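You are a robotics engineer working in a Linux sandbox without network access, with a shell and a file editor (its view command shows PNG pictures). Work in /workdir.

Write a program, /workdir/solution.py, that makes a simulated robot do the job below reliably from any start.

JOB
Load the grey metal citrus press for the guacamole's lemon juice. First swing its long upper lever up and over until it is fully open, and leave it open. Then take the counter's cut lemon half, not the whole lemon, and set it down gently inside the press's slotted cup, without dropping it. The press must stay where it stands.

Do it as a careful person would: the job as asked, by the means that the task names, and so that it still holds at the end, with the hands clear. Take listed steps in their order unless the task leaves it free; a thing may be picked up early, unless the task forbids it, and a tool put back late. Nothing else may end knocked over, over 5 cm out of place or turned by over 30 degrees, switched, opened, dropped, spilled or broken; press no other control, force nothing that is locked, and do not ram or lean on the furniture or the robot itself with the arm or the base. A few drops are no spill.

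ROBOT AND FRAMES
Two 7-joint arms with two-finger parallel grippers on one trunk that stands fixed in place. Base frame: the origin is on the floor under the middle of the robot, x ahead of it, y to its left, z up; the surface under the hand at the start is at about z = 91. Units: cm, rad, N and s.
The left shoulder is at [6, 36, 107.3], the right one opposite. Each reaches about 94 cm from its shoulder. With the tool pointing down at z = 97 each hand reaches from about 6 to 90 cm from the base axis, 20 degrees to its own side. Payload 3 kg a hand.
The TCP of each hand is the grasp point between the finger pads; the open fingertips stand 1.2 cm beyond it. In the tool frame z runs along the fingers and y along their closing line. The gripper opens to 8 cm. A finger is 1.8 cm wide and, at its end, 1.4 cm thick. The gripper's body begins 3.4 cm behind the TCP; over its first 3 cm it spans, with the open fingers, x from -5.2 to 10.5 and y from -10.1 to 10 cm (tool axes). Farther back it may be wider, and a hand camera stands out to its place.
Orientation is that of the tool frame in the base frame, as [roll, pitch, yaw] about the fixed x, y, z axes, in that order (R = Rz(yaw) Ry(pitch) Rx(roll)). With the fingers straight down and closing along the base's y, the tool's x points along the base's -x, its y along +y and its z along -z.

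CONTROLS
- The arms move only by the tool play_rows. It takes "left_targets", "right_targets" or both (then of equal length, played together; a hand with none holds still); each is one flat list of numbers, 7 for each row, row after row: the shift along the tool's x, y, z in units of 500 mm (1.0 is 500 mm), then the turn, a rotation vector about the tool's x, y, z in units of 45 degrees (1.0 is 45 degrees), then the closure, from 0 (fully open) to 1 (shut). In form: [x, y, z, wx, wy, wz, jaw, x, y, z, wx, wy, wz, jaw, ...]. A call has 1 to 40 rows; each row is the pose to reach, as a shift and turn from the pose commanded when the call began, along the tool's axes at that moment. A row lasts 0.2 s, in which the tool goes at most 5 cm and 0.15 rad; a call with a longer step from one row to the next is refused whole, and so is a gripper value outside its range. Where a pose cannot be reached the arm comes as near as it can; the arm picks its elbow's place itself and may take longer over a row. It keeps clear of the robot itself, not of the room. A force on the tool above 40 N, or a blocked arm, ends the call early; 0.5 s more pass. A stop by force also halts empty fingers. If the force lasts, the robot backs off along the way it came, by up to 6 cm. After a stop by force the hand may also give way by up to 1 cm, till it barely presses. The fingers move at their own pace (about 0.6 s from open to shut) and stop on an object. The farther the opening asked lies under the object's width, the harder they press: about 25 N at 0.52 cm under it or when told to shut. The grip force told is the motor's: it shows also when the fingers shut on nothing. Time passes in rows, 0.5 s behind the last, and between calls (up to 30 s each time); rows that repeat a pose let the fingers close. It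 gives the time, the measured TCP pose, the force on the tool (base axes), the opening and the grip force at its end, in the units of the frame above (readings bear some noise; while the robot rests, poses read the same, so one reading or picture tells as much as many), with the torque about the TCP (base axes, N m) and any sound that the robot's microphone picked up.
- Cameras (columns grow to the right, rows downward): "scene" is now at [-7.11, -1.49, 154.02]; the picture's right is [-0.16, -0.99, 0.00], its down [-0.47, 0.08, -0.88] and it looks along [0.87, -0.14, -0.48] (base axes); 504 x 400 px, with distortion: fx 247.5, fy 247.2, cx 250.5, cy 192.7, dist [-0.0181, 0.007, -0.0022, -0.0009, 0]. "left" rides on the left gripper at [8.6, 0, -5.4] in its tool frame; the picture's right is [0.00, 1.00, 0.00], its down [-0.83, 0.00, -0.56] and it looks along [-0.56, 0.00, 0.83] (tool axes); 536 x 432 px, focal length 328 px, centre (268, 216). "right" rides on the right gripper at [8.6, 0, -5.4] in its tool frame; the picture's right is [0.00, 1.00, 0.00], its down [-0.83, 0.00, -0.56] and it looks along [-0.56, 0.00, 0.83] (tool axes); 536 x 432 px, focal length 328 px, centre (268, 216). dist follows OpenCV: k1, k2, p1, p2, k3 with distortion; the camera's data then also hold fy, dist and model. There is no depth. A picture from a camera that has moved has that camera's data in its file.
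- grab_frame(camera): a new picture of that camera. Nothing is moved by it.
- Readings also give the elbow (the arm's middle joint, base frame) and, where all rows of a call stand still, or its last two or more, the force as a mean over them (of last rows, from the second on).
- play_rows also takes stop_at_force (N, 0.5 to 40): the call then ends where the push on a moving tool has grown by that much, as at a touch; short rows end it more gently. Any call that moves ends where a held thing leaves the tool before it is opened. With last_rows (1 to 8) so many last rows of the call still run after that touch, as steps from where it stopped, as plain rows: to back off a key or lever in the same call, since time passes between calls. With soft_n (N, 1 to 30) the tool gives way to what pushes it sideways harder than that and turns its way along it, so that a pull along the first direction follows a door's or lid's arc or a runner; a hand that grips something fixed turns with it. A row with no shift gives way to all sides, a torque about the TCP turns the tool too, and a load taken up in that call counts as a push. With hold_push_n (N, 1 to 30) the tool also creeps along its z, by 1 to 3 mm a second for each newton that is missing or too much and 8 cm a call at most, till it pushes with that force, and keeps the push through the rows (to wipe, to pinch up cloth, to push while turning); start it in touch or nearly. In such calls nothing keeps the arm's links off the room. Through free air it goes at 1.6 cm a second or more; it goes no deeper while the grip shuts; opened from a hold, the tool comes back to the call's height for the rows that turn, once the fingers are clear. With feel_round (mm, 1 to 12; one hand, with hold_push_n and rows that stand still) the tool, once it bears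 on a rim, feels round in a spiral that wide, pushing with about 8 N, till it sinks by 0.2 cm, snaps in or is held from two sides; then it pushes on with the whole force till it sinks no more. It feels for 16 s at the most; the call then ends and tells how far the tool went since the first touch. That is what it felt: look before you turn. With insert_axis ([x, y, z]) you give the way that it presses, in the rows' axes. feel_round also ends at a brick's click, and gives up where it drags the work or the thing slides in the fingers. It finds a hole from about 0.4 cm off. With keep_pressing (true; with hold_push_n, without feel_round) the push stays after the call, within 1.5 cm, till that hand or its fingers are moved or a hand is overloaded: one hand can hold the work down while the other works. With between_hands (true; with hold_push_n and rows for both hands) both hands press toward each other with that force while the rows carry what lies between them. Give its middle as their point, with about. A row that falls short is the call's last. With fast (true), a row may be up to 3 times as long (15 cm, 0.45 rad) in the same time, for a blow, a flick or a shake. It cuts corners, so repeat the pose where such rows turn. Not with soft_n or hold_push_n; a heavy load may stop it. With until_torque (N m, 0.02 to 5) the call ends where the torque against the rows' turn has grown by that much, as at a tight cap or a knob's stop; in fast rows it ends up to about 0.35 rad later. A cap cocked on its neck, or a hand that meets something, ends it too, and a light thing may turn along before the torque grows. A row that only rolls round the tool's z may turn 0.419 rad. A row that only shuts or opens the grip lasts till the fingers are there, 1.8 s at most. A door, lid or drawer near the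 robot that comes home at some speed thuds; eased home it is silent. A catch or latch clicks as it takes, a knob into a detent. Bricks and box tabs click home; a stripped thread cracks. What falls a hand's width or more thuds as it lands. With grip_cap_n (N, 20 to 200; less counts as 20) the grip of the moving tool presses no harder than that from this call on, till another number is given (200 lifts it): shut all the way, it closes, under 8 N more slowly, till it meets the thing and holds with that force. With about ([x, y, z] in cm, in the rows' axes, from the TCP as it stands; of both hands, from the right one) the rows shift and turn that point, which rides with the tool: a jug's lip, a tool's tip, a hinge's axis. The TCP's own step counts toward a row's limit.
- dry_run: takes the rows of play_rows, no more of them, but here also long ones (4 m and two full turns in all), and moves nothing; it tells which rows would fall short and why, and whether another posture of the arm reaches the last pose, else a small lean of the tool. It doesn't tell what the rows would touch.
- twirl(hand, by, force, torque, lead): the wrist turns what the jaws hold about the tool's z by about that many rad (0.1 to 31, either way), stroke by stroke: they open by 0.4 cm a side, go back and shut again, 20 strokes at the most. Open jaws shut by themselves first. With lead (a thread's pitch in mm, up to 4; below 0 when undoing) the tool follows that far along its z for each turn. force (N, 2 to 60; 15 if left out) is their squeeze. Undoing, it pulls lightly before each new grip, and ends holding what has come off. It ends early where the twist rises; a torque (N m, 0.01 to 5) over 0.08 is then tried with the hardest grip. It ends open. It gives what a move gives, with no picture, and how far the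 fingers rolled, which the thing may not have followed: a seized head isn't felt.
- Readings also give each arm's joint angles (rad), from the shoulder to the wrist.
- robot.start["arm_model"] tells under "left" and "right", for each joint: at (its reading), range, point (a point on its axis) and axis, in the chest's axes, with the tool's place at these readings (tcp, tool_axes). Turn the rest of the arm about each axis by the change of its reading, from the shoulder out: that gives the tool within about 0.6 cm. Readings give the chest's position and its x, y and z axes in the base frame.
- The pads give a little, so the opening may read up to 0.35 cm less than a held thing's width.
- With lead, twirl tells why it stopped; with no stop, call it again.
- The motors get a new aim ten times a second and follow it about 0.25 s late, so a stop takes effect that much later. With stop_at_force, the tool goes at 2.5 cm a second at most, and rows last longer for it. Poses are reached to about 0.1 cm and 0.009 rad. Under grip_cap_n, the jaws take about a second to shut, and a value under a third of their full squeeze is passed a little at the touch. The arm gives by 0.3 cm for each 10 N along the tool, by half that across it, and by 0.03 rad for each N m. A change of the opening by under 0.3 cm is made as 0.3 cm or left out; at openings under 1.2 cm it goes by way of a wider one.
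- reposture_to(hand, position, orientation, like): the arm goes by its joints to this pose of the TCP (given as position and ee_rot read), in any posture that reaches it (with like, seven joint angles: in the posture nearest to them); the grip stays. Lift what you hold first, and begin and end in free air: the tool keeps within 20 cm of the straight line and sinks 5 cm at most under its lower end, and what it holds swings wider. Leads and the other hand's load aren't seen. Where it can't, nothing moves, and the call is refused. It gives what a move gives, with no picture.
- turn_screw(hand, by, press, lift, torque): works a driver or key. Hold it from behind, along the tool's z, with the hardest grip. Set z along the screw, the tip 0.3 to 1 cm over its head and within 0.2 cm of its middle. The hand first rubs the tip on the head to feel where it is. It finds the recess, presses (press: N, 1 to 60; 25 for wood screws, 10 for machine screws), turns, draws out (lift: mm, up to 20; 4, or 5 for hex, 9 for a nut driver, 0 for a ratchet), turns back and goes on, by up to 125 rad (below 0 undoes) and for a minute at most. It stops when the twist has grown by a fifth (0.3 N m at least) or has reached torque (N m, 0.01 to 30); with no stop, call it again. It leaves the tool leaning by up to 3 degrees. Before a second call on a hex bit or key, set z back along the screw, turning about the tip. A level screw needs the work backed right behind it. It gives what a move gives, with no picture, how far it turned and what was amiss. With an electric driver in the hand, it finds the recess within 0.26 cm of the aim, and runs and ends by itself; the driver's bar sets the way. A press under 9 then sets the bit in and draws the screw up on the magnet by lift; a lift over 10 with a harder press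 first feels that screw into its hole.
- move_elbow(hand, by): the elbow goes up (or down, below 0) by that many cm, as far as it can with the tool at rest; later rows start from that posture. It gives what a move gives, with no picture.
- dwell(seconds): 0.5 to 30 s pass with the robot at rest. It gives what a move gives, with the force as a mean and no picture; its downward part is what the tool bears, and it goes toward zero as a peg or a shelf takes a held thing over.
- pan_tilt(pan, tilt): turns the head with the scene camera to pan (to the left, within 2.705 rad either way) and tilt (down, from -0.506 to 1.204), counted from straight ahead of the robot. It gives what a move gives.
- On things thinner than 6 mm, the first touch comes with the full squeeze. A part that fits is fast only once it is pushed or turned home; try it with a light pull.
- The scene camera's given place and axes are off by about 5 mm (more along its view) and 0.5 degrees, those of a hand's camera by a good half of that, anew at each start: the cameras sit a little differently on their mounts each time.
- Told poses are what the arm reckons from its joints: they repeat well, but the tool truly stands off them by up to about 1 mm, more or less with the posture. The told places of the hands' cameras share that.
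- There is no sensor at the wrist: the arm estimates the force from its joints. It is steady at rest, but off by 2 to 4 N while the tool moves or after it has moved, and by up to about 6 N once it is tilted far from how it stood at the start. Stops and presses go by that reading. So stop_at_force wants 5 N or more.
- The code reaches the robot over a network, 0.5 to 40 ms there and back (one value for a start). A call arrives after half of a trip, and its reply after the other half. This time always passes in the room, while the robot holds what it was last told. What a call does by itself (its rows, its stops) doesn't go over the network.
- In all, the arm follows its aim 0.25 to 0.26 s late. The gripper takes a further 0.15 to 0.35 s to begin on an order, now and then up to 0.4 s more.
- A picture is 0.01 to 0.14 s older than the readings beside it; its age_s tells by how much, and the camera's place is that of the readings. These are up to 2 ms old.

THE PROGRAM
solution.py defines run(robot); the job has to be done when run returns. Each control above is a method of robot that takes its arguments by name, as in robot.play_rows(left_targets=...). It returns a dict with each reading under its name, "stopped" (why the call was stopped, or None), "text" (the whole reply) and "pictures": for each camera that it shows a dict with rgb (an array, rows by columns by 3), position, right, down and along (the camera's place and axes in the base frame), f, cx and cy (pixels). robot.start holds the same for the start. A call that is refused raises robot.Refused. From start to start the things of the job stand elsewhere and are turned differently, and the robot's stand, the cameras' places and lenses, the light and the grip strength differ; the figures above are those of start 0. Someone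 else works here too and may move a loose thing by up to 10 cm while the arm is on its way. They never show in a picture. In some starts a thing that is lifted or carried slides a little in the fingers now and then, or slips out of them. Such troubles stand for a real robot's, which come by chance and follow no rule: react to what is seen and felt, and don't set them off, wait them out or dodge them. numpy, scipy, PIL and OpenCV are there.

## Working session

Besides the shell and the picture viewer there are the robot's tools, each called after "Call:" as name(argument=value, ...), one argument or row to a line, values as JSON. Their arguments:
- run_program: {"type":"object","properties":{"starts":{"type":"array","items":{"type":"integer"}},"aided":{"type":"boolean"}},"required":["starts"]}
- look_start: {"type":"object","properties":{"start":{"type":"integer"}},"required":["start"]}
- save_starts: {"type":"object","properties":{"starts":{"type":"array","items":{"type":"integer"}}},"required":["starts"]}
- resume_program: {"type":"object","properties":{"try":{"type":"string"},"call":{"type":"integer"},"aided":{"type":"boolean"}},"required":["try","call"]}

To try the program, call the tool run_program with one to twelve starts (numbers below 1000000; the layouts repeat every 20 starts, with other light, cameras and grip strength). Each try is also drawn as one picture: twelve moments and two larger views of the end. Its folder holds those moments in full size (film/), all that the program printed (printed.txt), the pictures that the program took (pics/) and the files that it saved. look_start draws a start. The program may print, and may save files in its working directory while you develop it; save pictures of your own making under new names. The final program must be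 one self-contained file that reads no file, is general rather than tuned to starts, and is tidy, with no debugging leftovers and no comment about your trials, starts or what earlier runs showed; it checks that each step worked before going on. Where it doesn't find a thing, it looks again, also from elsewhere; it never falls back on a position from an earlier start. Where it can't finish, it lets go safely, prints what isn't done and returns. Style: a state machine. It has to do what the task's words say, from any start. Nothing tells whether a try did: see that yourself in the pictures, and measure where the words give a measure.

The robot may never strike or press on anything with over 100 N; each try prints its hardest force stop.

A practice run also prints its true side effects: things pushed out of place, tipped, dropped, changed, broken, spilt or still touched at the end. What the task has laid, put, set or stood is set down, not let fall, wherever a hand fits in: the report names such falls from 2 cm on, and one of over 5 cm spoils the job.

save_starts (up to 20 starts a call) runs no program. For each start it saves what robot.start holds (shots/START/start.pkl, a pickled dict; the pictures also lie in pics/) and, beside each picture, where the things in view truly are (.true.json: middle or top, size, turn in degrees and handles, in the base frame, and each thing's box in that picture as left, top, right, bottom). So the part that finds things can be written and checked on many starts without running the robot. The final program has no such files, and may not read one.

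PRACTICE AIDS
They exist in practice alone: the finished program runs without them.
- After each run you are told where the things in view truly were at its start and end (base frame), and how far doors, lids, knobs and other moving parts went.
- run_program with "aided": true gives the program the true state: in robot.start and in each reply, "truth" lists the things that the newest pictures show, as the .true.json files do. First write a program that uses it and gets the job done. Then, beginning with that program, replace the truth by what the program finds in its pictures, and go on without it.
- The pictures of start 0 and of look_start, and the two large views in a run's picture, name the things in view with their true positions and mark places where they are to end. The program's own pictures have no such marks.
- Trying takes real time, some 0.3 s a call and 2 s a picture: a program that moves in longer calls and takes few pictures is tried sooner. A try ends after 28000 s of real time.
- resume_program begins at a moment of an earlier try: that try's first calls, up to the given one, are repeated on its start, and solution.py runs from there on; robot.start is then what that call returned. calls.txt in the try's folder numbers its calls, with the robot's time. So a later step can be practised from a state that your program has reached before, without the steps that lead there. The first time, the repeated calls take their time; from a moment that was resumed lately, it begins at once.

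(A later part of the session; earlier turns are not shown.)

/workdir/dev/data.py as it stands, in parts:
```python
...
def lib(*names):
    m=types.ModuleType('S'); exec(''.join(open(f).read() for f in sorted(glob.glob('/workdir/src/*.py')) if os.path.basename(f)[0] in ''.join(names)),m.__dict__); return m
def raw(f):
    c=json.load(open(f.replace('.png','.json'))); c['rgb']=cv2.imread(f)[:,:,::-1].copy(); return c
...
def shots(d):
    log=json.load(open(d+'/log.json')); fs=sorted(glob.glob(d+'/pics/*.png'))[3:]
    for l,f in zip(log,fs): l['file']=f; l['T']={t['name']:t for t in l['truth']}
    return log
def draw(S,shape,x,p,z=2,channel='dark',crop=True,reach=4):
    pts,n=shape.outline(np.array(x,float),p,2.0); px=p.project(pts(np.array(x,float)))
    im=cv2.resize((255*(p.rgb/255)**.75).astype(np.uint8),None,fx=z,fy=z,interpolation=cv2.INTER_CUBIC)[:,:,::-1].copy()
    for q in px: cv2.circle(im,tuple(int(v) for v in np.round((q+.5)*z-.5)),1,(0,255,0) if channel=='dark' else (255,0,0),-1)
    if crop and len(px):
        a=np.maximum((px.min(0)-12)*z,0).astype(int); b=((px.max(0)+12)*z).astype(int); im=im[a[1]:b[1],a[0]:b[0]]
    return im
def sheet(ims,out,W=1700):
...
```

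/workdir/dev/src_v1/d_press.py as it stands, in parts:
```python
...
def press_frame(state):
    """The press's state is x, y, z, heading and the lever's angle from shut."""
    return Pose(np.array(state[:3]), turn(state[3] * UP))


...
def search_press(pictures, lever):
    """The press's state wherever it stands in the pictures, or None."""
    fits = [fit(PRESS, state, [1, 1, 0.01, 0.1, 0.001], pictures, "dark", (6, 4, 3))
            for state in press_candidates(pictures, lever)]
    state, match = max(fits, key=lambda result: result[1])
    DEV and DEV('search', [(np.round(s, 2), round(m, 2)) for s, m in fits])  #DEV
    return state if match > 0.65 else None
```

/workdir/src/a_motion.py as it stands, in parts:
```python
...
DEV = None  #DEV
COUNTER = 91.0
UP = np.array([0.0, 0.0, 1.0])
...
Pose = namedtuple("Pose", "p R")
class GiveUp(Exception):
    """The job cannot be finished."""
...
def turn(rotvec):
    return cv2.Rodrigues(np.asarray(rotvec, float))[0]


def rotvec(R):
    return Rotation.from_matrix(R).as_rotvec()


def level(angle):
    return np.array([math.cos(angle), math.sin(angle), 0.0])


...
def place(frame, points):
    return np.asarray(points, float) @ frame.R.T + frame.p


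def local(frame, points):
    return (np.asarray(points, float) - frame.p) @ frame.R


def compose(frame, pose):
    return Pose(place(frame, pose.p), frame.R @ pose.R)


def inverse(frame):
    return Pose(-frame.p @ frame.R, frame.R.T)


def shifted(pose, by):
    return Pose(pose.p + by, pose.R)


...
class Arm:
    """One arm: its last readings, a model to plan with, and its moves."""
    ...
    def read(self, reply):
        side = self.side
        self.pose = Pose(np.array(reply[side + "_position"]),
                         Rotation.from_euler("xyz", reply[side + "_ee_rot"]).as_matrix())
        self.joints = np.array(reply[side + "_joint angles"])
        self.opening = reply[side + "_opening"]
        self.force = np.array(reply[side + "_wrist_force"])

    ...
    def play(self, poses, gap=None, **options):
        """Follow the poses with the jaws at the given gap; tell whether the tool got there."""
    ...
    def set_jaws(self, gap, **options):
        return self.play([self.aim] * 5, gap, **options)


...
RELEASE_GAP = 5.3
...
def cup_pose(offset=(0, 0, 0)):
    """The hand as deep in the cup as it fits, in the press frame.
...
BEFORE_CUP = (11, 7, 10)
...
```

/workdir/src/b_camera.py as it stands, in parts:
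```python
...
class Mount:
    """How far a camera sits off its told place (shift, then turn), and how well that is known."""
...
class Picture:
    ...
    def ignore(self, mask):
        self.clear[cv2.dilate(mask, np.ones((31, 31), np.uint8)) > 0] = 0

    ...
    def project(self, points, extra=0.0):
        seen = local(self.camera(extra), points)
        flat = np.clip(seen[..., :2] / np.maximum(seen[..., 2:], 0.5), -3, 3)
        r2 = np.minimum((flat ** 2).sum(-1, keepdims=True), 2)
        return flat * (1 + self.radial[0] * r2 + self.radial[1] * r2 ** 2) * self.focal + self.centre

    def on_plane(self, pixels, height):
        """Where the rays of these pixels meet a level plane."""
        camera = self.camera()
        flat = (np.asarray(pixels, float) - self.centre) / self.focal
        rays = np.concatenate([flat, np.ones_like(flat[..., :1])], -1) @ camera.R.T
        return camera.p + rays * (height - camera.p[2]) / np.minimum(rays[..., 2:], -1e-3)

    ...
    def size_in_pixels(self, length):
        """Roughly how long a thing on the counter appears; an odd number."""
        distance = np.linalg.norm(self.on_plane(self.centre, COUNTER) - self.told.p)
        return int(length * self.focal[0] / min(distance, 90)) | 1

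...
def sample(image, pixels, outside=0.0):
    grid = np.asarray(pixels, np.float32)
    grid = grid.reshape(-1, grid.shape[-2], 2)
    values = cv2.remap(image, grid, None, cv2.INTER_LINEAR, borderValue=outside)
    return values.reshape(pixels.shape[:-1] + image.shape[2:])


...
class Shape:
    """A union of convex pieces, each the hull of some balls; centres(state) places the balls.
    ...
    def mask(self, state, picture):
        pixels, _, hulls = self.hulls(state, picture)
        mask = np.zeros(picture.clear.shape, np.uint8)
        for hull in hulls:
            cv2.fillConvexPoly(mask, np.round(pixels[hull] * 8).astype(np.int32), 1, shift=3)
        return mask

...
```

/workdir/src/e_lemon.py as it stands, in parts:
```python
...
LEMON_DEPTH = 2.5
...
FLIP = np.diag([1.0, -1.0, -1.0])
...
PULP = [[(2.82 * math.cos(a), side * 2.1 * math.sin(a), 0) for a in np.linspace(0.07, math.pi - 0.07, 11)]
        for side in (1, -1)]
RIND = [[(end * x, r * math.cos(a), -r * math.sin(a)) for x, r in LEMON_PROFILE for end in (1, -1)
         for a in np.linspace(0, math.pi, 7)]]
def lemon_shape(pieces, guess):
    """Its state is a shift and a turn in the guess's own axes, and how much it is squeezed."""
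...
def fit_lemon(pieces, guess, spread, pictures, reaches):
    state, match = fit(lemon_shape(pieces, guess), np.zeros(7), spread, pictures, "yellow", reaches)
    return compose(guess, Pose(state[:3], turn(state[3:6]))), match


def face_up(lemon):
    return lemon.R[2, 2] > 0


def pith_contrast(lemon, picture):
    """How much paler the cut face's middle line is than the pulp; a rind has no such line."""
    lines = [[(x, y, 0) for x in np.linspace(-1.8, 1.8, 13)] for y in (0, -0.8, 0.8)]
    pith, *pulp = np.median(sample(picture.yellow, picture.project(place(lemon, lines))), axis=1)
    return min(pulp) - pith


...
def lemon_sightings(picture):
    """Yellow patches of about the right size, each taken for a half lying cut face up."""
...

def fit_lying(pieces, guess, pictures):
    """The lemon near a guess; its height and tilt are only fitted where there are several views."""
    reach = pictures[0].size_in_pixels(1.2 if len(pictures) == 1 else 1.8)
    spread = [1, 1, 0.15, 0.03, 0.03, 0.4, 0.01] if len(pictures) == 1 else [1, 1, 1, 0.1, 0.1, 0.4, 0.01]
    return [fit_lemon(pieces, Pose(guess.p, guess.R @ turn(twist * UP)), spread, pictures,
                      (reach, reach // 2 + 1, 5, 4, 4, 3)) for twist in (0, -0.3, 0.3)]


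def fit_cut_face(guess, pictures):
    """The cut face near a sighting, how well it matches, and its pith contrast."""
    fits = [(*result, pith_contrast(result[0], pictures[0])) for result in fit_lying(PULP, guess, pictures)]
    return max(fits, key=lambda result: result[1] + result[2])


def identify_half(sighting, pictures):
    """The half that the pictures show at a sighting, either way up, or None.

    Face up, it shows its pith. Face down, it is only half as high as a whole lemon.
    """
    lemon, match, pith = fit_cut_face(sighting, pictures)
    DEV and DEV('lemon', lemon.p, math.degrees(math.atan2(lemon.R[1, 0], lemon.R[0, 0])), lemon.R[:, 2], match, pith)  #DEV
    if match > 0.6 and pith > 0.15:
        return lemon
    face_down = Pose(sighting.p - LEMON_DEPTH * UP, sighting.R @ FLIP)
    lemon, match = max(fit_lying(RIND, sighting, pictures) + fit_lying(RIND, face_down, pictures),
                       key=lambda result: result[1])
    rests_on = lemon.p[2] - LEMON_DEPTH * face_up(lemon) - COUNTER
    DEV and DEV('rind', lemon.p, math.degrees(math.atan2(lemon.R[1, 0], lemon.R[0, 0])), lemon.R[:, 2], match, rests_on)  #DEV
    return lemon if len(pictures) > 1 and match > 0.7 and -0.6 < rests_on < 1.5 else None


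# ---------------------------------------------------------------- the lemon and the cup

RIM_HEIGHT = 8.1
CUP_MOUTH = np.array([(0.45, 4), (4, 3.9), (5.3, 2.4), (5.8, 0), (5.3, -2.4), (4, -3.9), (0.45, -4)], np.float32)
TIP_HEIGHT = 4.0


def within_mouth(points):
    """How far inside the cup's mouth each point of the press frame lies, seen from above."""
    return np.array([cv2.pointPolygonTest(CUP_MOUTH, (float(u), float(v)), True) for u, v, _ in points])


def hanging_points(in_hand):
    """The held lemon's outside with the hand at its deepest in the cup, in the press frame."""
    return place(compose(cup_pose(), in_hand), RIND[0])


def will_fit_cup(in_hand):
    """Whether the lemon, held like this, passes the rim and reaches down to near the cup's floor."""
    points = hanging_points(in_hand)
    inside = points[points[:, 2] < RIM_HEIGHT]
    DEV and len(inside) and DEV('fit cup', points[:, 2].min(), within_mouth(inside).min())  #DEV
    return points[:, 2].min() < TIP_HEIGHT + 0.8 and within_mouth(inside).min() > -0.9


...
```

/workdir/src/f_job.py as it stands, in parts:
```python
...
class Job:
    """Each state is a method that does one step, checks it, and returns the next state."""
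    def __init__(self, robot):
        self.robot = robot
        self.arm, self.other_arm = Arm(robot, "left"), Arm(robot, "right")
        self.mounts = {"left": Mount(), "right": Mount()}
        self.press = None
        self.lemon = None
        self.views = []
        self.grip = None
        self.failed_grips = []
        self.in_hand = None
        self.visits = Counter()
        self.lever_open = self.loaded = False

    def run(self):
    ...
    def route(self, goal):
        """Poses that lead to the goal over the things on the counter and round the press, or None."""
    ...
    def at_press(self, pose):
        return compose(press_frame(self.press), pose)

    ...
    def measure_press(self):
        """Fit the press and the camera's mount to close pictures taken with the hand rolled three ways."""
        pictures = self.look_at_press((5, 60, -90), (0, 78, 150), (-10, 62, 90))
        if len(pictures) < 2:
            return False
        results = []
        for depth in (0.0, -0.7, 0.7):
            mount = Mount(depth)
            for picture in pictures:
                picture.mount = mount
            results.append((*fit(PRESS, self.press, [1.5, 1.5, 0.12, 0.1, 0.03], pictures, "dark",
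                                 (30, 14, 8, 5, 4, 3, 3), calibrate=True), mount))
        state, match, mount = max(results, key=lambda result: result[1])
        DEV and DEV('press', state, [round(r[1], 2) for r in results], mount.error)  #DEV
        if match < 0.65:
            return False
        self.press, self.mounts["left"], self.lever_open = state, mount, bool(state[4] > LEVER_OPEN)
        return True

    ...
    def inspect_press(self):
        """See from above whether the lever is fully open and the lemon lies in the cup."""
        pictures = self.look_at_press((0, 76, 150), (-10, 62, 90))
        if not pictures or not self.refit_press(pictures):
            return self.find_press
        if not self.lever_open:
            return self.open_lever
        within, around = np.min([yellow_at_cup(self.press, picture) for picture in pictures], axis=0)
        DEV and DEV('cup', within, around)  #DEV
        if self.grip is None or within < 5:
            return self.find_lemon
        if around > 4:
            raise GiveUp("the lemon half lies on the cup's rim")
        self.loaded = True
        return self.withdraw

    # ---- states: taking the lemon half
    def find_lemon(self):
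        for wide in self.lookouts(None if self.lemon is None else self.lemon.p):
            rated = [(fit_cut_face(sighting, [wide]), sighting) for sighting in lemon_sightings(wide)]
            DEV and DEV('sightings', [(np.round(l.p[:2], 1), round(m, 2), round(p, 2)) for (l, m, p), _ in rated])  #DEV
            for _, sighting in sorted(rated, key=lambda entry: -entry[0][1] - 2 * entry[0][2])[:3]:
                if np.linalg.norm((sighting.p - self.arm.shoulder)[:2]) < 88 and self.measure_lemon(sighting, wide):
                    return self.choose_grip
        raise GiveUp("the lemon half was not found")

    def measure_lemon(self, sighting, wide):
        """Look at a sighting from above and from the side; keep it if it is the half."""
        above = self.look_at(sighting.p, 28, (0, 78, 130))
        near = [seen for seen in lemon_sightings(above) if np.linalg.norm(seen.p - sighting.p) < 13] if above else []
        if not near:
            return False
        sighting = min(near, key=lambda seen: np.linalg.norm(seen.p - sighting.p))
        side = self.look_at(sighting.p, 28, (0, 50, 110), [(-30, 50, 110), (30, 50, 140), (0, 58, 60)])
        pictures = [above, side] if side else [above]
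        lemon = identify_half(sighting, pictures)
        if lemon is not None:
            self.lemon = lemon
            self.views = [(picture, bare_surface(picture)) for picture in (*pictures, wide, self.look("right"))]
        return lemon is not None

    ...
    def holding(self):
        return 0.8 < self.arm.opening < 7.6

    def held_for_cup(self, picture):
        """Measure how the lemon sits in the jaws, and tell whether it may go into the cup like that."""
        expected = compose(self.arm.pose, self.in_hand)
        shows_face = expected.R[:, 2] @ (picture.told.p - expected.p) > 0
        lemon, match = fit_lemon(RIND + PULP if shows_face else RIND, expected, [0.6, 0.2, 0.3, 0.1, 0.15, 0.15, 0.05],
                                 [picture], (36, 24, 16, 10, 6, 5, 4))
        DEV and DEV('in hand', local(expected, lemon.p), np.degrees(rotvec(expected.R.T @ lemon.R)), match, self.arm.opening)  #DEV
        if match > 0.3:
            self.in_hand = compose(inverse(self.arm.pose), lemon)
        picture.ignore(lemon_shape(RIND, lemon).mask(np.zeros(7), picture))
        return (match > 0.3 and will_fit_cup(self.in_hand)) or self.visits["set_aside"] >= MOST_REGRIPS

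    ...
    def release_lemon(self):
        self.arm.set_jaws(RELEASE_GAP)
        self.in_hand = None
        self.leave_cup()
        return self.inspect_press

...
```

```bash
cd /workdir && cat > dev/t25.py <<'E'
from data import *
S=lib('abcdef'); np.set_printoptions(precision=2,suppress=True,linewidth=200)
def pic(l):
    m=S.Mount(); m.error=np.array(l['mount']); return S.Picture(raw(l['file']),m,l['gap'])
ims=[]
for d,i in (('runs/015_start138',15),('runs/015_start138',8),('runs/015_start3',8)):
    L=shots(d); P=[pic(l) for l in L[i:i+2]]; c=np.array(L[i]['T']['lemon half']['centre'])
    g=min(S.lemon_sightings(P[0]),key=lambda s:np.linalg.norm(s.p-c))
    for name,pieces in (('pulp',S.PULP),('both',S.RIND+S.PULP),('rind',S.RIND)):
        r=S.fit_lying(pieces,g,P); print(d,i,name,[(str(l.p-c),round(m,2)) for l,m in r])
        l,m=max(r,key=lambda x:x[1])
        if name!='rind': ims+=[draw(S,S.lemon_shape(pieces,l),np.zeros(7),p,3,'yellow') for p in P]
sheet(ims,'/tmp/a.png',1300)
def hist(p,press):
    grid=np.stack(np.meshgrid(np.arange(0,6,.25),np.arange(-4,4,.25),[8.1]),-1).reshape(-1,3); grid=grid[S.within_mouth(grid)>0]
    px=p.project(S.place(S.press_frame(press),grid)); y=S.sample(p.yellow,px)-np.median(p.yellow[p.clear>0])
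    return np.array([(y>t).sum()/16 for t in (.35,.5,.65,.8,1.0)])
L=shots('runs/015_start138'); print('stain',[hist(pic(l),l['press']) for l in L[-2:]])
B=[]
for d in sorted(glob.glob('runs/01[1234]_*')):
    L=shots(d)
    if any(l['in_hand'] for l in L): B+=[hist(pic(l),l['press']) for l in L[-2:]]
print(np.percentile(B,[0,10,50],axis=0))
E
python3 dev/t25.py
```

```text
runs/015_start138 15 pulp [('[ 0.16 -0.06 -0.16]', 0.65), ('[ 0.13 -0.05  0.02]', 0.62), ('[ 0.17 -0.07 -0.41]', 0.6)]
runs/015_start138 15 both [('[-0.09  0.04  0.93]', 0.55), ('[-0.07  0.09  0.93]', 0.5), ('[-0.1   0.06  0.95]', 0.56)]
runs/015_start138 15 rind [('[-0.17  0.31  1.06]', 0.66), ('[-0.03  0.34  1.01]', 0.62), ('[-0.28  0.25  1.13]', 0.65)]
runs/015_start138 8 pulp [('[-0.04 -0.01  0.91]', 0.79), ('[-0.05 -0.    0.91]', 0.79), ('[-0.05 -0.02  0.92]', 0.8)]
runs/015_start138 8 both [('[-0.14  0.08  1.04]', 0.61), ('[-0.26  0.16  1.2 ]', 0.55), ('[-0.17  0.05  1.05]', 0.6)]
runs/015_start138 8 rind [('[-0.39  0.14  1.19]', 0.65), ('[-0.35  0.26  1.24]', 0.64), ('[-0.41 -0.04  1.15]', 0.64)]
runs/015_start3 8 pulp [('[ 0.12 -0.08  0.82]', 0.98), ('[ 0.12 -0.08  0.83]', 0.99), ('[ 0.12 -0.08  0.82]', 0.99)]
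runs/015_start3 8 both [('[-0.   -0.1   0.85]', 0.79), ('[ 0.04 -0.09  0.78]', 0.75), ('[ 0.1  -0.07  0.69]', 0.74)]
runs/015_start3 8 rind [('[ 0.26 -0.34  0.31]', 0.6), ('[0.24 0.19 0.15]', 0.73), ('[-0.14  0.01  0.72]', 0.67)]
stain [array([24.31, 18.56,  4.19,  0.06,  0.  ]), array([21.06, 14.38,  4.44,  0.44,  0.  ])]
[[11.88  8.69  5.94  2.56  0.12]
 [14.66  9.41  7.    3.46  0.38]
 [18.44 12.19  7.91  4.34  1.84]]
```

View /tmp/a.png

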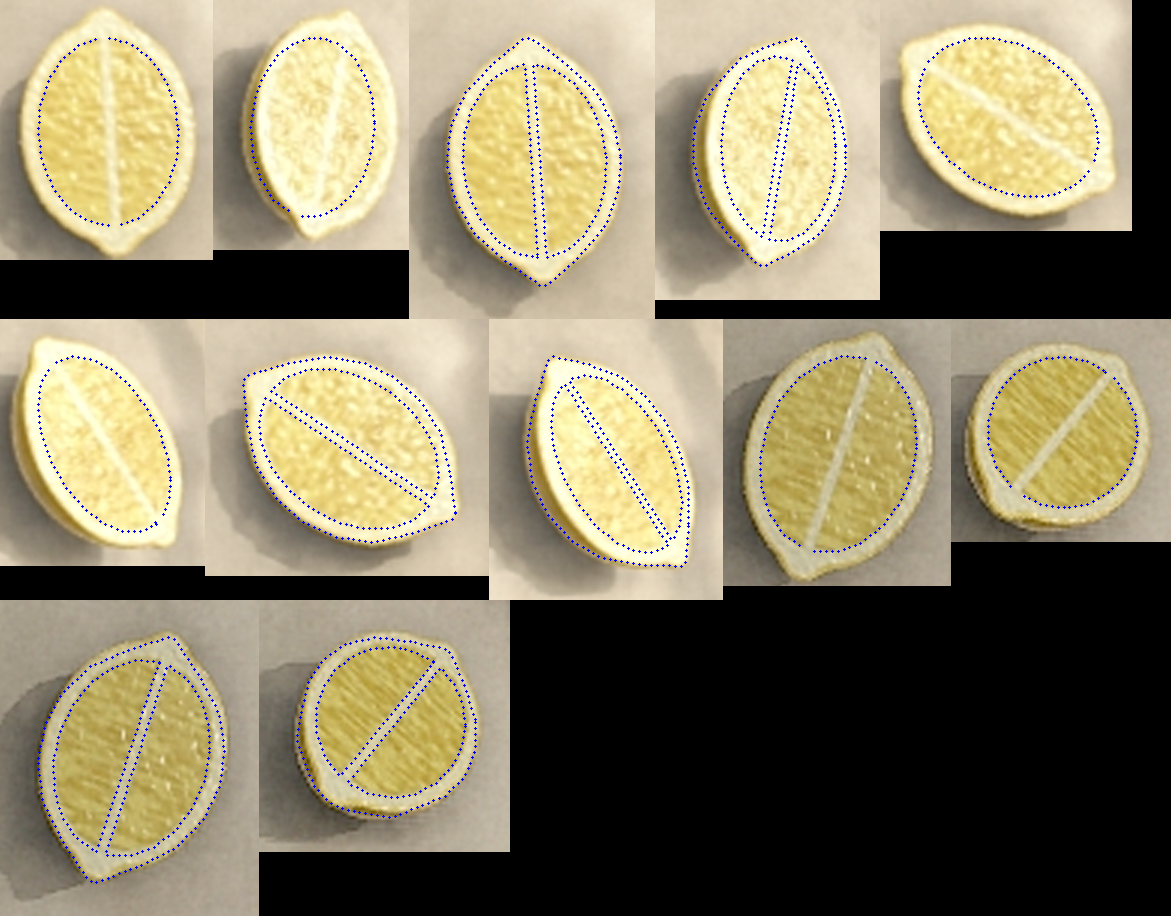

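```bash
cd /workdir && cat > dev/t26.py <<'E'
from data import *
S=lib('abcdef'); np.set_printoptions(precision=2,suppress=True,linewidth=200); rng=np.random.default_rng(0)
def pic(l):
    m=S.Mount(); m.error=np.array(l['mount']); return S.Picture(raw(l['file']),m,l['gap'])
def blob(p,press):
    grid=np.stack(np.meshgrid(np.arange(-3,9,.1),np.arange(-7,7,.1),[8.1]),-1)[:,:,0]
    px=p.project(S.place(S.press_frame(press),grid)); y=S.sample(p.yellow,px)-np.median(p.yellow[p.clear>0]); b=np.median(p.dark[p.clear>0])-S.sample(p.dark,px)
    out=[]
    for t,bt,k in ((.35,-1.2,17),(.35,-1.0,17),(.5,-9,15),(.5,-1.2,13),(.2,-1.0,21),(.2,-1.2,25)):
        m=cv2.morphologyEx(((y>t)&(b>bt)).astype(np.uint8),cv2.MORPH_OPEN,cv2.getStructuringElement(cv2.MORPH_ELLIPSE,(k,k)))
        out.append(m.sum()/100)
    return np.array(out),np.hstack([np.clip(y*200,0,255),np.clip(255+b*110,0,255)]).astype(np.uint8)
ims=[]
L=shots('runs/015_start138'); r=[blob(pic(l),l['press']) for l in L[-2:]]; print('stain',[x[0] for x in r]); ims+=[x[1] for x in r]
B=[]
for d in sorted(glob.glob('runs/01[1234]_*')):
    L=shots(d)
    if any(l['in_hand'] for l in L):
        r=[blob(pic(l),l['press']) for l in L[-2:]]; B+=[x[0] for x in r]
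        if len(B)%6==0: ims+=[x[1] for x in r]
print(np.percentile(B,[0,5,10,50],axis=0))
sheet([cv2.cvtColor(i,cv2.COLOR_GRAY2BGR) for i in ims],'/tmp/a.png',1450)
E
python3 dev/t26.py
cat > dev/t27.py <<'E'
from data import *
S=lib('abcdef'); np.set_printoptions(precision=2,suppress=True,linewidth=200)
D=[]
for d in sorted(glob.glob('runs/01[1235]_*')):
    L=[l for l in shots(d) if l['in_hand']]
    if not L: continue
    nom=S.Pose(*map(np.array,L[0]['in_hand']))
    for l in L[:3]: D.append((d,l,S.compose(S.Pose(np.array(l['p']),np.array(l['R'])),nom),np.array(l['T']['lemon half']['centre'])))
def pic(l,rad):
    m=S.Mount(); m.error=np.array(l['mount']); p=S.Picture(raw(l['file']),m,l['gap'])
    if rad:
        for q in p.project(S.place(S.Pose(np.array(l['p']),np.array(l['R'])),[(0.6,s*(l['gap']/2+1),0.8) for s in (1,-1)])): cv2.circle(p.clear,tuple(int(v) for v in q),rad,0,-1)
    return p
for rad,starts,sp in ((0,(0,),[0.6,0.2,0.3,0.1,0.15,0.15,0.05]),(0,(0,-.8,.8),[0.6,0.2,0.6,0.1,0.15,0.15,0.1]),(75,(0,-.8,.8),[0.6,0.2,0.6,0.1,0.15,0.15,0.02]),(75,(0,-.8,.8),[0.6,0.2,0.6,0.1,0.15,0.15,0.1])):
  for pert in (0,1):
    E=[];M=[];X=[];rng=np.random.default_rng(0)
    for d,l,g,c in D[pert::2]+D[-6:-3]:
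        p=pic(l,rad)
        if pert:
            piv=np.array([-1.7,0,-.25]); R=S.turn([0,rng.uniform(-.3,.3),rng.uniform(-.1,.1)])
            g=S.compose(g,S.Pose(piv-R@piv+[rng.uniform(-1,1),0,rng.uniform(-.8,.8)],R))
        f,mt=max((S.fit_lemon(S.RIND+S.PULP,S.shifted(g,z*g.R[:,2]),sp,[p],(36,20,12,8,5,4)) for z in starts),key=lambda r:r[1])
        E.append(S.local(f,c)+[0,0,.9]);M.append(mt)
    E=np.array(E)
    print(rad,len(starts),sp[6],pert,'mean',E[:-3].mean(0),'sd',E[:-3].std(0),'max',np.abs(E[:-3]).max(0),'low grip z',E[-3:,2],'match',np.percentile(M,[0,10,50]))
E
python3 dev/t27.py
```

```text
stain [array([0. , 0. , 4.2, 0. , 0. , 0. ]), array([0.  , 0.  , 5.08, 0.  , 0.  , 0.  ])]
[[0.   0.   0.   0.   0.   0.  ]
 [0.   0.   0.   0.   0.   0.  ]
 [0.   0.   0.   0.   0.   0.  ]
 [2.87 1.15 4.98 5.16 4.06 0.  ]]
0 1 0.05 0 mean [ 0.04 -0.02 -0.23] sd [0.09 0.09 0.22] max [0.27 0.18 0.62] low grip z [0.62 0.53 0.57] match [0.54 0.58 0.63]
0 1 0.05 1 mean [-0.13 -0.04 -0.17] sd [0.28 0.14 0.58] max [0.71 0.44 1.16] low grip z [0.42 0.74 0.07] match [0.35 0.44 0.58]
0 3 0.1 0 mean [ 0.01 -0.01 -0.27] sd [0.11 0.1  0.33] max [0.32 0.23 1.2 ] low grip z [-0.32 -0.35 -0.33] match [0.55 0.59 0.63]
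0 3 0.1 1 mean [-0.06 -0.01 -0.07] sd [0.26 0.1  0.58] max [0.92 0.21 1.59] low grip z [-0.39  0.49 -0.42] match [0.36 0.53 0.62]
75 3 0.02 0 mean [-0.01 -0.01 -0.03] sd [0.13 0.09 0.34] max [0.27 0.19 0.98] low grip z [-0.19 -0.26 -0.23] match [0.6  0.66 0.74]
75 3 0.02 1 mean [-0.02 -0.02 -0.25] sd [0.15 0.08 0.33] max [0.4  0.18 1.05] low grip z [-0.22  0.34 -0.21] match [0.42 0.64 0.71]
75 3 0.1 0 mean [ 0.02 -0.01 -0.11] sd [0.11 0.09 0.43] max [0.24 0.16 1.11] low grip z [ 0.51 -0.26 -0.22] match [0.61 0.66 0.73]
75 3 0.1 1 mean [-0.   -0.02 -0.13] sd [0.13 0.08 0.44] max [0.36 0.18 1.27] low grip z [-0.2   0.55 -0.15] match [0.44 0.65 0.72]
```

View /tmp/a.png

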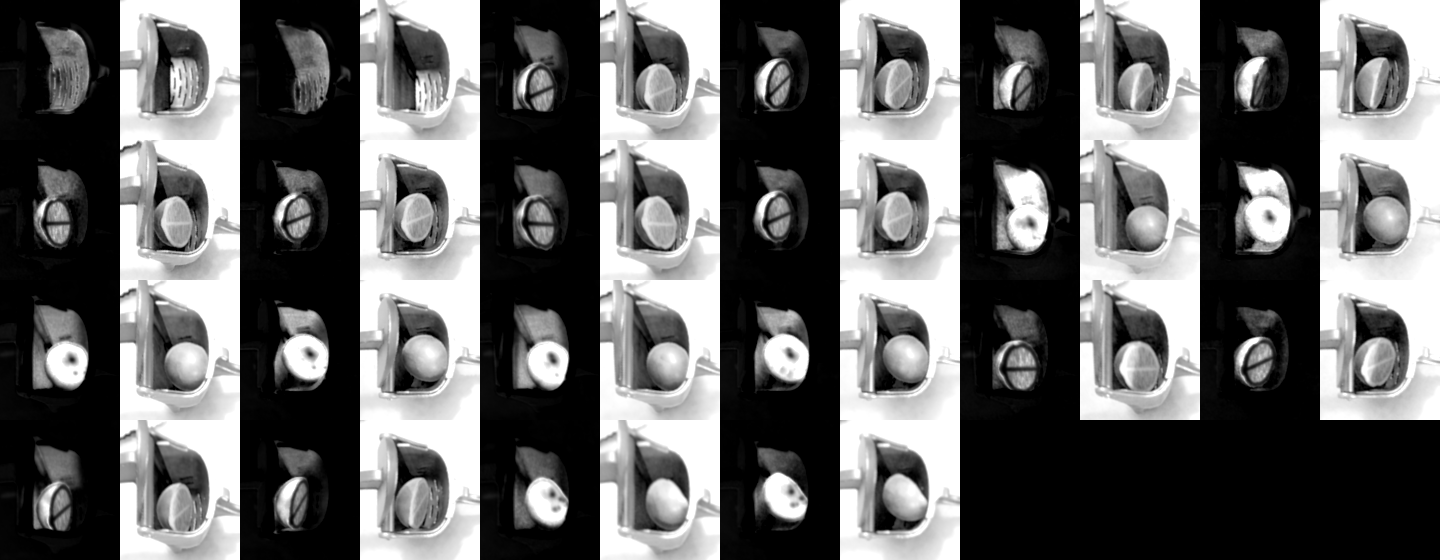

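```bash
cd /workdir && cat > dev/t28.py <<'E'
exec(open('dev/t27.py').read().split('for rad,starts')[0])
for rad,sp in ((75,[0.6,0.2,0.5,0.1,0.15,0.15,0.02]),(95,[0.6,0.2,0.5,0.1,0.15,0.15,0.02])):
  for pert in (0,1):
    R_=[];rng=np.random.default_rng(0)
    for d,l,g,c in (D if not pert else D[::2]):
        p=pic(l,rad); g0=g
        if pert:
            piv=np.array([-1.7,0,-.25]); R=S.turn([0,rng.uniform(-.3,.3),rng.uniform(-.1,.1)])
            g=S.compose(g,S.Pose(piv-R@piv+[rng.uniform(-1,1),0,rng.uniform(-.8,.8)],R))
        r=[S.fit_lemon(S.RIND+S.PULP,S.shifted(g,z*g.R[:,2]),sp,[p],(36,20,12,8,5,4)) for z in (0,-.8,.8)]
        R_.append([[S.local(f,c)[2]+.9,m,np.degrees(S.rotvec(g0.R.T@f.R))[1]] for f,m in r])
    R_=np.array(R_)
    for bonus in (0,.03,.06,1):
        k=(R_[:,:,1]+[bonus,0,0]).argmax(1); e=R_[np.arange(len(k)),k]
        print(rad,pert,bonus,'z',np.percentile(e[:,0],[0,5,25,50,75,95,100]),'pitch',np.percentile(e[:,2],[0,50,100]).round(), 'low', e[-6:-3,0] if not pert else '')
E
python3 dev/t28.py
```

```text
75 0 0 z [-0.96 -0.44 -0.26 -0.13  0.24  0.38  0.56] pitch [-17.  -2.  18.] low [-0.19 -0.26 -0.23]
75 0 0.03 z [-0.48 -0.39 -0.27 -0.21 -0.1   0.32  0.56] pitch [-16.  -0.  19.] low [ 0.35 -0.26 -0.23]
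75 0 0.06 z [-0.48 -0.39 -0.28 -0.22 -0.14 -0.05  0.35] pitch [-15.   0.  19.] low [ 0.35 -0.26 -0.23]
75 0 1 z [-0.48 -0.39 -0.28 -0.22 -0.14 -0.04  0.58] pitch [-8.  0. 19.] low [0.35 0.51 0.58]
75 1 0 z [-0.98 -0.45 -0.32 -0.15  0.06  0.49  0.92] pitch [-19.  -2.  25.] low 
75 1 0.03 z [-1.15 -0.99 -0.32 -0.18 -0.01  0.22  0.7 ] pitch [-19.  -2.  23.] low 
75 1 0.06 z [-1.15 -0.99 -0.36 -0.18  0.06  0.53  0.73] pitch [-19.  -1.  23.] low 
75 1 1 z [-1.15 -0.99 -0.54 -0.16  0.48  0.76  1.29] pitch [-19.  -0.  21.] low 
95 0 0 z [-0.65 -0.55 -0.33 -0.24 -0.15  0.29  0.4 ] pitch [-19.  -2.  18.] low [-0.19 -0.3  -0.26]
95 0 0.03 z [-0.52 -0.45 -0.33 -0.27 -0.21 -0.07  0.4 ] pitch [-19.  -1.  18.] low [-0.19 -0.3  -0.26]
95 0 0.06 z [-0.52 -0.46 -0.33 -0.26 -0.2  -0.11  0.46] pitch [-9. -1. 18.] low [ 0.46 -0.3  -0.26]
95 0 1 z [-0.52 -0.46 -0.33 -0.25 -0.2  -0.07  0.51] pitch [-9. -1. 18.] low [0.46 0.51 0.43]
95 1 0 z [-0.81 -0.51 -0.36 -0.25 -0.14  0.23  0.6 ] pitch [-20.  -2.  24.] low 
95 1 0.03 z [-0.9  -0.58 -0.36 -0.24 -0.08  0.26  0.6 ] pitch [-22.  -3.  24.] low 
95 1 0.06 z [-1.08 -0.83 -0.36 -0.22  0.01  0.51  0.6 ] pitch [-22.  -3.  24.] low 
95 1 1 z [-1.12 -1.03 -0.47 -0.14  0.45  0.76  1.41] pitch [-22.  -1.  17.] low 
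```

```bash
cd /workdir && python3 - <<'E'
e=open('src/e_lemon.py').read()
i=e.index('def fit_lying'); j=e.index('# ---------------------------------------------------------------- the lemon and the cup')
e=e[:i]+'''def fit_lying(pieces, guess, pictures):
    """Fits of the lemon near a guess; its height and tilt are only free where there are several views."""
    reach = pictures[0].size_in_pixels(1.2 if len(pictures) == 1 else 1.8)
    spread = [1, 1, 0.15, 0.03, 0.03, 0.4, 0.01] if len(pictures) == 1 else [1, 1, 1, 0.1, 0.1, 0.4, 0.01]
    return [fit_lemon(pieces, Pose(guess.p, guess.R @ turn(twist * UP)), spread, pictures,
                      (reach, reach // 2 + 1, 4, 4, 3)) for twist in (0, -0.3, 0.3)]


def fit_cut_face(sighting, picture):
    """The cut face near a sighting, how well it matches, and its pith contrast."""
    fits = [(lemon, match, pith_contrast(lemon, picture)) for lemon, match in fit_lying(PULP, sighting, [picture])]
    return max(fits, key=lambda result: result[1] + result[2])


def identify_half(sighting, pictures):
    """The half at a sighting, either way up, or None. The first picture is from above, the second from the side.

    Face up, it shows its pith. Face down, it is only half as high as a whole lemon.
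    """
    lemon, match, pith = fit_cut_face(sighting, pictures[0])
    DEV and DEV('lemon', lemon.p, math.degrees(math.atan2(lemon.R[1, 0], lemon.R[0, 0])), match, pith)  #DEV
    if match > 0.65 and pith > 0.15:
        raised, _ = best_match(fit_lying(RIND + PULP, lemon, pictures))
        DEV and DEV('raised', raised.p - lemon.p, _)  #DEV
        return raised if raised.p[2] > lemon.p[2] + 0.6 else lemon
    face_down = Pose(sighting.p - LEMON_DEPTH * UP, sighting.R @ FLIP)
    lemon, match = best_match(fit_lying(RIND, sighting, pictures) + fit_lying(RIND, face_down, pictures))
    rests_on = lemon.p[2] - LEMON_DEPTH * face_up(lemon) - COUNTER
    DEV and DEV('rind', lemon.p, math.degrees(math.atan2(lemon.R[1, 0], lemon.R[0, 0])), lemon.R[:, 2], match, rests_on)  #DEV
    return lemon if len(pictures) > 1 and match > 0.65 and -0.6 < rests_on < 1.5 else None


def fit_held(expected, tool, opening, picture):
    """The lemon in the jaws and how well it matches, leaving out the part that the pads dent."""
    pads = place(tool, [(0.6, side * (opening / 2 + 1), 0.8) for side in (1, -1)])
    picture.ignore(Shape(lambda _: pads, [2.5, 2.5], [[0], [1]]).mask(None, picture))
    normal = expected.R[:, 2]
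    pieces = RIND + PULP if normal @ (picture.told.p - expected.p) > 0 else RIND
    fits = []
    for depth, doubt in ((0, 0), (-0.8, 0.03), (0.8, 0.03)):
        lemon, match = fit_lemon(pieces, shifted(expected, depth * normal), [0.6, 0.2, 0.5, 0.1, 0.15, 0.15, 0.02],
                                 [picture], (36, 20, 12, 8, 5, 4))
        fits.append((lemon, match - doubt))
    return best_match(fits)


'''+e[j:]
e=e.replace("within_mouth(inside).min() > -0.9","within_mouth(inside).min() > -0.6")
open('src/e_lemon.py','w').write(e)

b=open('src/b_camera.py').read()
b=b.rstrip('\n')+'''


def best_match(fits):
    return max(fits, key=lambda result: result[1])


'''
open('src/b_camera.py','w').write(b)
d=open('src/d_press.py').read()
d=d.replace("state, match = max(fits, key=lambda result: result[1])","state, match = best_match(fits)")
open('src/d_press.py','w').write(d)

f=open('src/f_job.py').read()
def rep(a,b):
    global f
    assert f.count(a)==1,a
    f=f.replace(a,b)
rep("state, match, mount = max(results, key=lambda result: result[1])","state, match, mount = best_match(results)")
rep("fit_cut_face(sighting, [wide])","fit_cut_face(sighting, wide)")
rep('''        shows_face = expected.R[:, 2] @ (picture.told.p - expected.p) > 0
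        lemon, match = fit_lemon(RIND + PULP if shows_face else RIND, expected, [0.6, 0.2, 0.3, 0.1, 0.15, 0.15, 0.05],
                                 [picture], (36, 24, 16, 10, 6, 5, 4))
''','''        lemon, match = fit_held(expected, self.arm.pose, self.arm.opening, picture)
''')
rep('''        self.lever_open = self.loaded = False
''','''        self.lever_open = self.released = self.yellow_in_cup = self.loaded = False
''')
rep('''        if self.grip is None or within < 5:
            return self.find_lemon
        if around > 4:
            raise GiveUp("the lemon half lies on the cup's rim")
        self.loaded = True
        return self.withdraw
''','''        self.yellow_in_cup = within > 5 and around < 4
        self.loaded, self.released = self.yellow_in_cup and self.released, False
        return self.withdraw if self.loaded else self.find_lemon
''')
rep('''                if np.linalg.norm((sighting.p - self.arm.shoulder)[:2]) < 88 and self.measure_lemon(sighting, wide):
                    return self.choose_grip
        raise GiveUp("the lemon half was not found")
''','''                if self.measure_lemon(sighting, wide):
                    return self.choose_grip
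        if self.yellow_in_cup:
            raise GiveUp("the lemon half seems to lie in the cup, but the hand did not set it down there")
        raise GiveUp("the lemon half was not found on the counter")
''')
rep('''            rated = [(fit_cut_face(sighting, wide), sighting) for sighting in lemon_sightings(wide)]
''','''            rated = [(fit_cut_face(sighting, wide), sighting) for sighting in lemon_sightings(wide)
                     if self.worth_a_look(sighting, wide)]
''')
rep('''    def measure_lemon(self''','''    def worth_a_look(self, sighting, picture):
        """Whether a sighting is within the arm's reach and is not the inside of the cup."""
        frame = press_frame(self.press)
        at_rim = picture.on_plane(picture.project(sighting.p), frame.p[2] + RIM_HEIGHT)
        return np.linalg.norm((sighting.p - self.arm.shoulder)[:2]) < 88 and within_mouth([local(frame, at_rim)])[0] < 0

    def measure_lemon(self''')
rep('''        self.arm.set_jaws(RELEASE_GAP)
        self.in_hand = None
''','''        self.released = self.holding()
        self.arm.set_jaws(RELEASE_GAP)
        self.in_hand = None
''')
open('src/f_job.py','w').write(f)
E
cat > dev/t29.py <<'E'
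exec(open('dev/t27.py').read().split('for rad,starts')[0])
R=[]
for d,l,g,c in D:
    p=pic(l,0); tool=S.Pose(np.array(l['p']),np.array(l['R']))
    f,m=S.fit_held(g,tool,l['gap'],p); pts=S.hanging_points(S.compose(S.inverse(tool),f))
    R.append((m,pts[:,2].min(),S.within_mouth(pts[pts[:,2]<8.1]).min(),S.local(f,c)[2]+.9))
R=np.array(R); print(np.percentile(np.delete(R,[-6,-5,-4],0),[0,5,50,95,100],axis=0).T); print(R[-6:-3])
E
python3 dev/t29.py
cat > dev/inject.py <<'E'

import random as _r
_carry, _take, _lift, _play, _open = Job.carry_lemon, Job.take_lemon, Job.lift_lemon, Arm.play, Job.open_lever
_done = set()
def _rng(job): return _r.Random(int(1000 * sum(job.robot.start['left_position'])))
def carry_lemon(self):
    if 'slip' in SCEN and 'slip' not in _done:
        _done.add('slip'); poses = self.route(self.at_press(cup_pose(BEFORE_CUP))); k = int(len(poses) * _rng(self).uniform(*SLIP))
        self.arm.play(poses[:k]); DEV('INJECT slip', k, len(poses), self.arm.pose.p); self.arm.set_jaws(7.0); self.arm.set_jaws(0.0)
        return self.regain_control
    if 'press' in SCEN and 'press' not in _done:
        _done.add('press'); g = _rng(self); by = g.uniform(1, 8) * level(g.uniform(0, 7)); self.press[:3] += by; DEV('INJECT press', by)
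    return _carry(self)
def take_lemon(self):
    if 'move' in SCEN and 'move' not in _done:
        _done.add('move'); g = _rng(self); by = g.uniform(0.5, 8) * level(g.uniform(0, 7)); self.lemon = shifted(self.lemon, by); DEV('INJECT move', by)
    return _take(self)
Job.carry_lemon, Job.take_lemon = carry_lemon, take_lemon
E
(cat dev/inject.py; echo "SCEN = {'slip'}; SLIP = (0.35, 0.8)") > /tmp/inj.py; dev/build.sh /tmp/inj.py
```

```text
[[ 0.63  0.67  0.76  0.83  0.85]
 [ 3.9   3.91  4.07  4.17  4.22]
 [-0.47 -0.35 -0.13  0.05  0.11]
 [-0.7  -0.61 -0.33 -0.12  0.46]]
[[ 0.79  3.91 -0.63 -0.2 ]
 [ 0.75  3.91 -0.79 -0.35]
 [ 0.64  3.89 -0.8  -0.3 ]]
1181 solution.py
```

Call:
run_program(
  starts=[138,0,6,7,9,13],
  aided=true,
)

```text
start 138: the program ran to its end; ended at 249 s after 127 calls; force stops 0; side effects: none; picture: runs/016_start138/film.png
truly, at the start (base frame, cm): citrus press lever middle [82.4, -1.6, 99.4], turned to 143.0 degrees (shut 143.0, open 0.0); lemon half middle [67.2, -5.3, 92.6]; potato masher middle [58.0, 32.0, 94.0], turned 95.0 degrees; peeled avocado half middle [71.9, -23.5, 95.0]; tomato piece middle [74.0, -29.0, 96.0]; peeled avocado half middle [67.4, -26.4, 92.9]; tomato piece middle [74.5, -26.2, 95.5]; green chilli piece middle [73.3, -28.6, 95.4]; tomato piece middle [73.7, -27.6, 95.4]; peeled avocado half middle [70.8, -19.7, 92.9]; tomato piece middle [73.3, -30.1, 95.4]; tomato piece middle [75.4, -27.7, 95.8]; tomato piece middle [75.6, -29.8, 96.3]; green chilli piece middle [74.6, -30.7, 96.0]; fork middle [66.5, 31.0, 92.1], turned 88.0 degrees; tomato piece middle [76.6, -28.4, 96.2]
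truly, at the end (base frame, cm): citrus press lever middle [78.5, -9.8, 104.0], turned to -0.0 degrees (shut 143.0, open 0.0); lemon half middle [80.7, -4.6, 96.5]; citrus press cup top [81.9, -4.1, 93.6], turned -120.0 degrees; potato masher middle [58.0, 32.0, 94.0], turned 95.0 degrees; slotted strainer middle [82.9, -2.8, 96.2], turned -120.0 degrees; citrus press middle [85.0, 1.3, 96.0], turned -120.0 degrees; peeled avocado half middle [70.8, -19.7, 92.9]
truly, parts that move: citrus press lever turns from 143 (shut) to 0 (open) degrees: 143 at the start, -0 to 143 on the way, -0 at the end; pepper mill head turns from 0 (shut) to 360 (open) degrees: 0 at the start, 0 to 0 on the way, 0 at the end

start 0: the program ran to its end; ended at 186 s after 98 calls; force stops 0; side effects: none; picture: runs/016_start0/film.png
truly, at the start (base frame, cm): citrus press lever middle [82.4, -1.6, 99.4], turned to 143.0 degrees (shut 143.0, open 0.0); lemon half middle [57.8, 3.7, 92.6]; peeled avocado half middle [71.9, -23.5, 95.0]; peeled avocado half middle [67.4, -26.4, 92.9]; green chilli piece middle [73.3, -28.6, 95.4]; tomato piece middle [74.0, -29.0, 96.0]; tomato piece middle [73.7, -27.6, 95.4]; tomato piece middle [74.5, -26.2, 95.5]; tomato piece middle [73.3, -30.1, 95.4]; peeled avocado half middle [70.8, -19.7, 92.9]; green chilli piece middle [74.6, -30.7, 96.0]; tomato piece middle [75.6, -29.8, 96.3]; tomato piece middle [75.4, -27.7, 95.8]; avocado chunk middle [71.7, -27.9, 93.7]; tomato piece middle [76.6, -28.4, 96.2]; tomato piece middle [76.0, -31.3, 96.5]
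truly, at the end (base frame, cm): citrus press lever middle [78.2, -9.5, 104.0], turned to -0.0 degrees (shut 143.0, open 0.0); lemon half middle [81.3, -3.5, 95.4]; citrus press cup top [81.4, -3.7, 93.6], turned -119.0 degrees; pepper mill head middle [30.0, -50.0, 105.3], turned to 0.0 degrees (shut 0.0, open 360.0); potato masher middle [58.0, 32.0, 94.0], turned 95.0 degrees; slotted strainer middle [82.3, -2.3, 96.2], turned -119.0 degrees; citrus press middle [84.3, 1.8, 96.0], turned -119.0 degrees; peeled avocado half middle [70.8, -19.7, 92.9]
truly, parts that move: citrus press lever turns from 143 (shut) to 0 (open) degrees: 143 at the start, -0 to 143 on the way, -0 at the end; pepper mill head turns from 0 (shut) to 360 (open) degrees: 0 at the start, 0 to 0 on the way, 0 at the end

start 6: the program ran to its end; ended at 187 s after 100 calls; force stops 0; side effects: none; picture: runs/016_start6/film.png
truly, at the start (base frame, cm): citrus press lever middle [82.4, -1.5, 99.4], turned to 143.0 degrees (shut 143.0, open 0.0); lemon half middle [52.6, 1.5, 92.6]
truly, at the end (base frame, cm): citrus press lever middle [78.2, -9.5, 104.0], turned to -0.0 degrees (shut 143.0, open 0.0); lemon half middle [81.3, -3.5, 95.5]; citrus press cup top [81.4, -3.7, 93.6], turned -118.0 degrees; pepper mill head middle [30.0, -50.0, 105.3], turned to 0.0 degrees (shut 0.0, open 360.0); potato masher middle [58.0, 32.0, 94.0], turned 95.0 degrees; slotted strainer middle [82.3, -2.3, 96.2], turned -118.0 degrees; citrus press middle [84.3, 1.8, 96.0], turned -118.0 degrees; peeled avocado half middle [70.8, -19.7, 92.9]
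truly, parts that move: citrus press lever turns from 143 (shut) to 0 (open) degrees: 143 at the start, -0 to 143 on the way, -0 at the end; pepper mill head turns from 0 (shut) to 360 (open) degrees: 0 at the start, 0 to 0 on the way, 0 at the end

start 7: the program ran to its end; ended at 142 s after 75 calls; force stops 0; side effects: none; picture: runs/016_start7/film.png
truly, at the start (base frame, cm): citrus press lever middle [82.4, -1.5, 99.4], turned to 143.0 degrees (shut 143.0, open 0.0); lemon half middle [58.4, 13.6, 92.6]; potato masher middle [58.0, 32.0, 94.0], turned 95.0 degrees; fork middle [66.5, 31.0, 92.1], turned 88.0 degrees
truly, at the end (base frame, cm): citrus press lever middle [78.2, -9.5, 104.0], turned to -0.0 degrees (shut 143.0, open 0.0); lemon half middle [80.5, -4.3, 96.6]; citrus press cup top [81.4, -3.7, 93.6], turned -118.0 degrees; pepper mill head middle [30.0, -50.0, 105.3], turned to 0.0 degrees (shut 0.0, open 360.0); potato masher middle [58.0, 32.0, 94.0], turned 95.0 degrees; slotted strainer middle [82.3, -2.3, 96.2], turned -118.0 degrees; citrus press middle [84.3, 1.8, 96.0], turned -118.0 degrees; peeled avocado half middle [70.8, -19.7, 92.9]
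truly, parts that move: citrus press lever turns from 143 (shut) to 0 (open) degrees: 143 at the start, -0 to 143 on the way, -0 at the end; pepper mill head turns from 0 (shut) to 360 (open) degrees: 0 at the start, 0 to 0 on the way, 0 at the end

start 9: the program ran to its end; ended at 162 s after 114 calls; force stops 0; side effects: none; picture: runs/016_start9/film.png
truly, at the start (base frame, cm): citrus press lever middle [82.4, -6.5, 99.4], turned to 143.0 degrees (shut 143.0, open 0.0); lemon half middle [63.2, -7.8, 92.6]; peeled avocado half middle [71.9, -28.5, 95.0]
truly, at the end (base frame, cm): citrus press lever middle [78.2, -14.5, 104.0], turned to -0.0 degrees (shut 143.0, open 0.0); lemon half middle [83.9, -1.5, 91.9]; citrus press cup top [81.4, -8.7, 93.6], turned -118.0 degrees; slotted strainer middle [82.3, -7.3, 96.2], turned -118.0 degrees; citrus press middle [84.3, -3.2, 96.0], turned -118.0 degrees; potato masher middle [58.0, 27.0, 94.0], turned 95.0 degrees; peeled avocado half middle [70.8, -24.7, 92.9]; peeled avocado half middle [77.2, -24.8, 92.9]; tablespoon middle [82.6, -26.5, 97.2], turned 169.0 degrees; fork middle [66.5, 26.0, 92.1], turned 88.0 degrees; tomato piece middle [76.9, -27.7, 95.3]; peeled avocado half middle [71.9, -28.5, 95.0]; tomato piece middle [79.1, -27.3, 95.3]; tomato piece middle [80.9, -26.6, 94.4]; tomato piece middle [77.3, -29.3, 95.2]; avocado chunk middle [78.9, -28.4, 93.7]
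truly, parts that move: citrus press lever turns from 143 (shut) to 0 (open) degrees: 143 at the start, -0 to 143 on the way, -0 at the end; pepper mill head turns from 0 (shut) to 360 (open) degrees: 0 at the start, 0 to 0 on the way, 0 at the end
Not done: setting the lemon half in the cup (the step 'find lemon' keeps failing).

start 13: the program ran to its end; ended at 141 s after 75 calls; force stops 0; side effects: none; picture: runs/016_start13/film.png
truly, at the start (base frame, cm): citrus press lever middle [82.4, -1.5, 99.4], turned to 143.0 degrees (shut 143.0, open 0.0); lemon half middle [68.3, 4.3, 92.6]
truly, at the end (base frame, cm): citrus press lever middle [78.2, -9.5, 104.0], turned to -0.0 degrees (shut 143.0, open 0.0); lemon half middle [80.2, -4.2, 96.3]; citrus press cup top [81.4, -3.7, 93.6], turned -118.0 degrees; pepper mill head middle [30.0, -50.0, 105.3], turned to 0.0 degrees (shut 0.0, open 360.0); potato masher middle [58.0, 32.0, 94.0], turned 95.0 degrees; slotted strainer middle [82.3, -2.3, 96.2], turned -118.0 degrees; citrus press middle [84.3, 1.8, 96.0], turned -118.0 degrees; peeled avocado half middle [70.8, -19.7, 92.9]
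truly, parts that move: citrus press lever turns from 143 (shut) to 0 (open) degrees: 143 at the start, -0 to 143 on the way, -0 at the end; pepper mill head turns from 0 (shut) to 360 (open) degrees: 0 at the start, 0 to 0 on the way, 0 at the end
```

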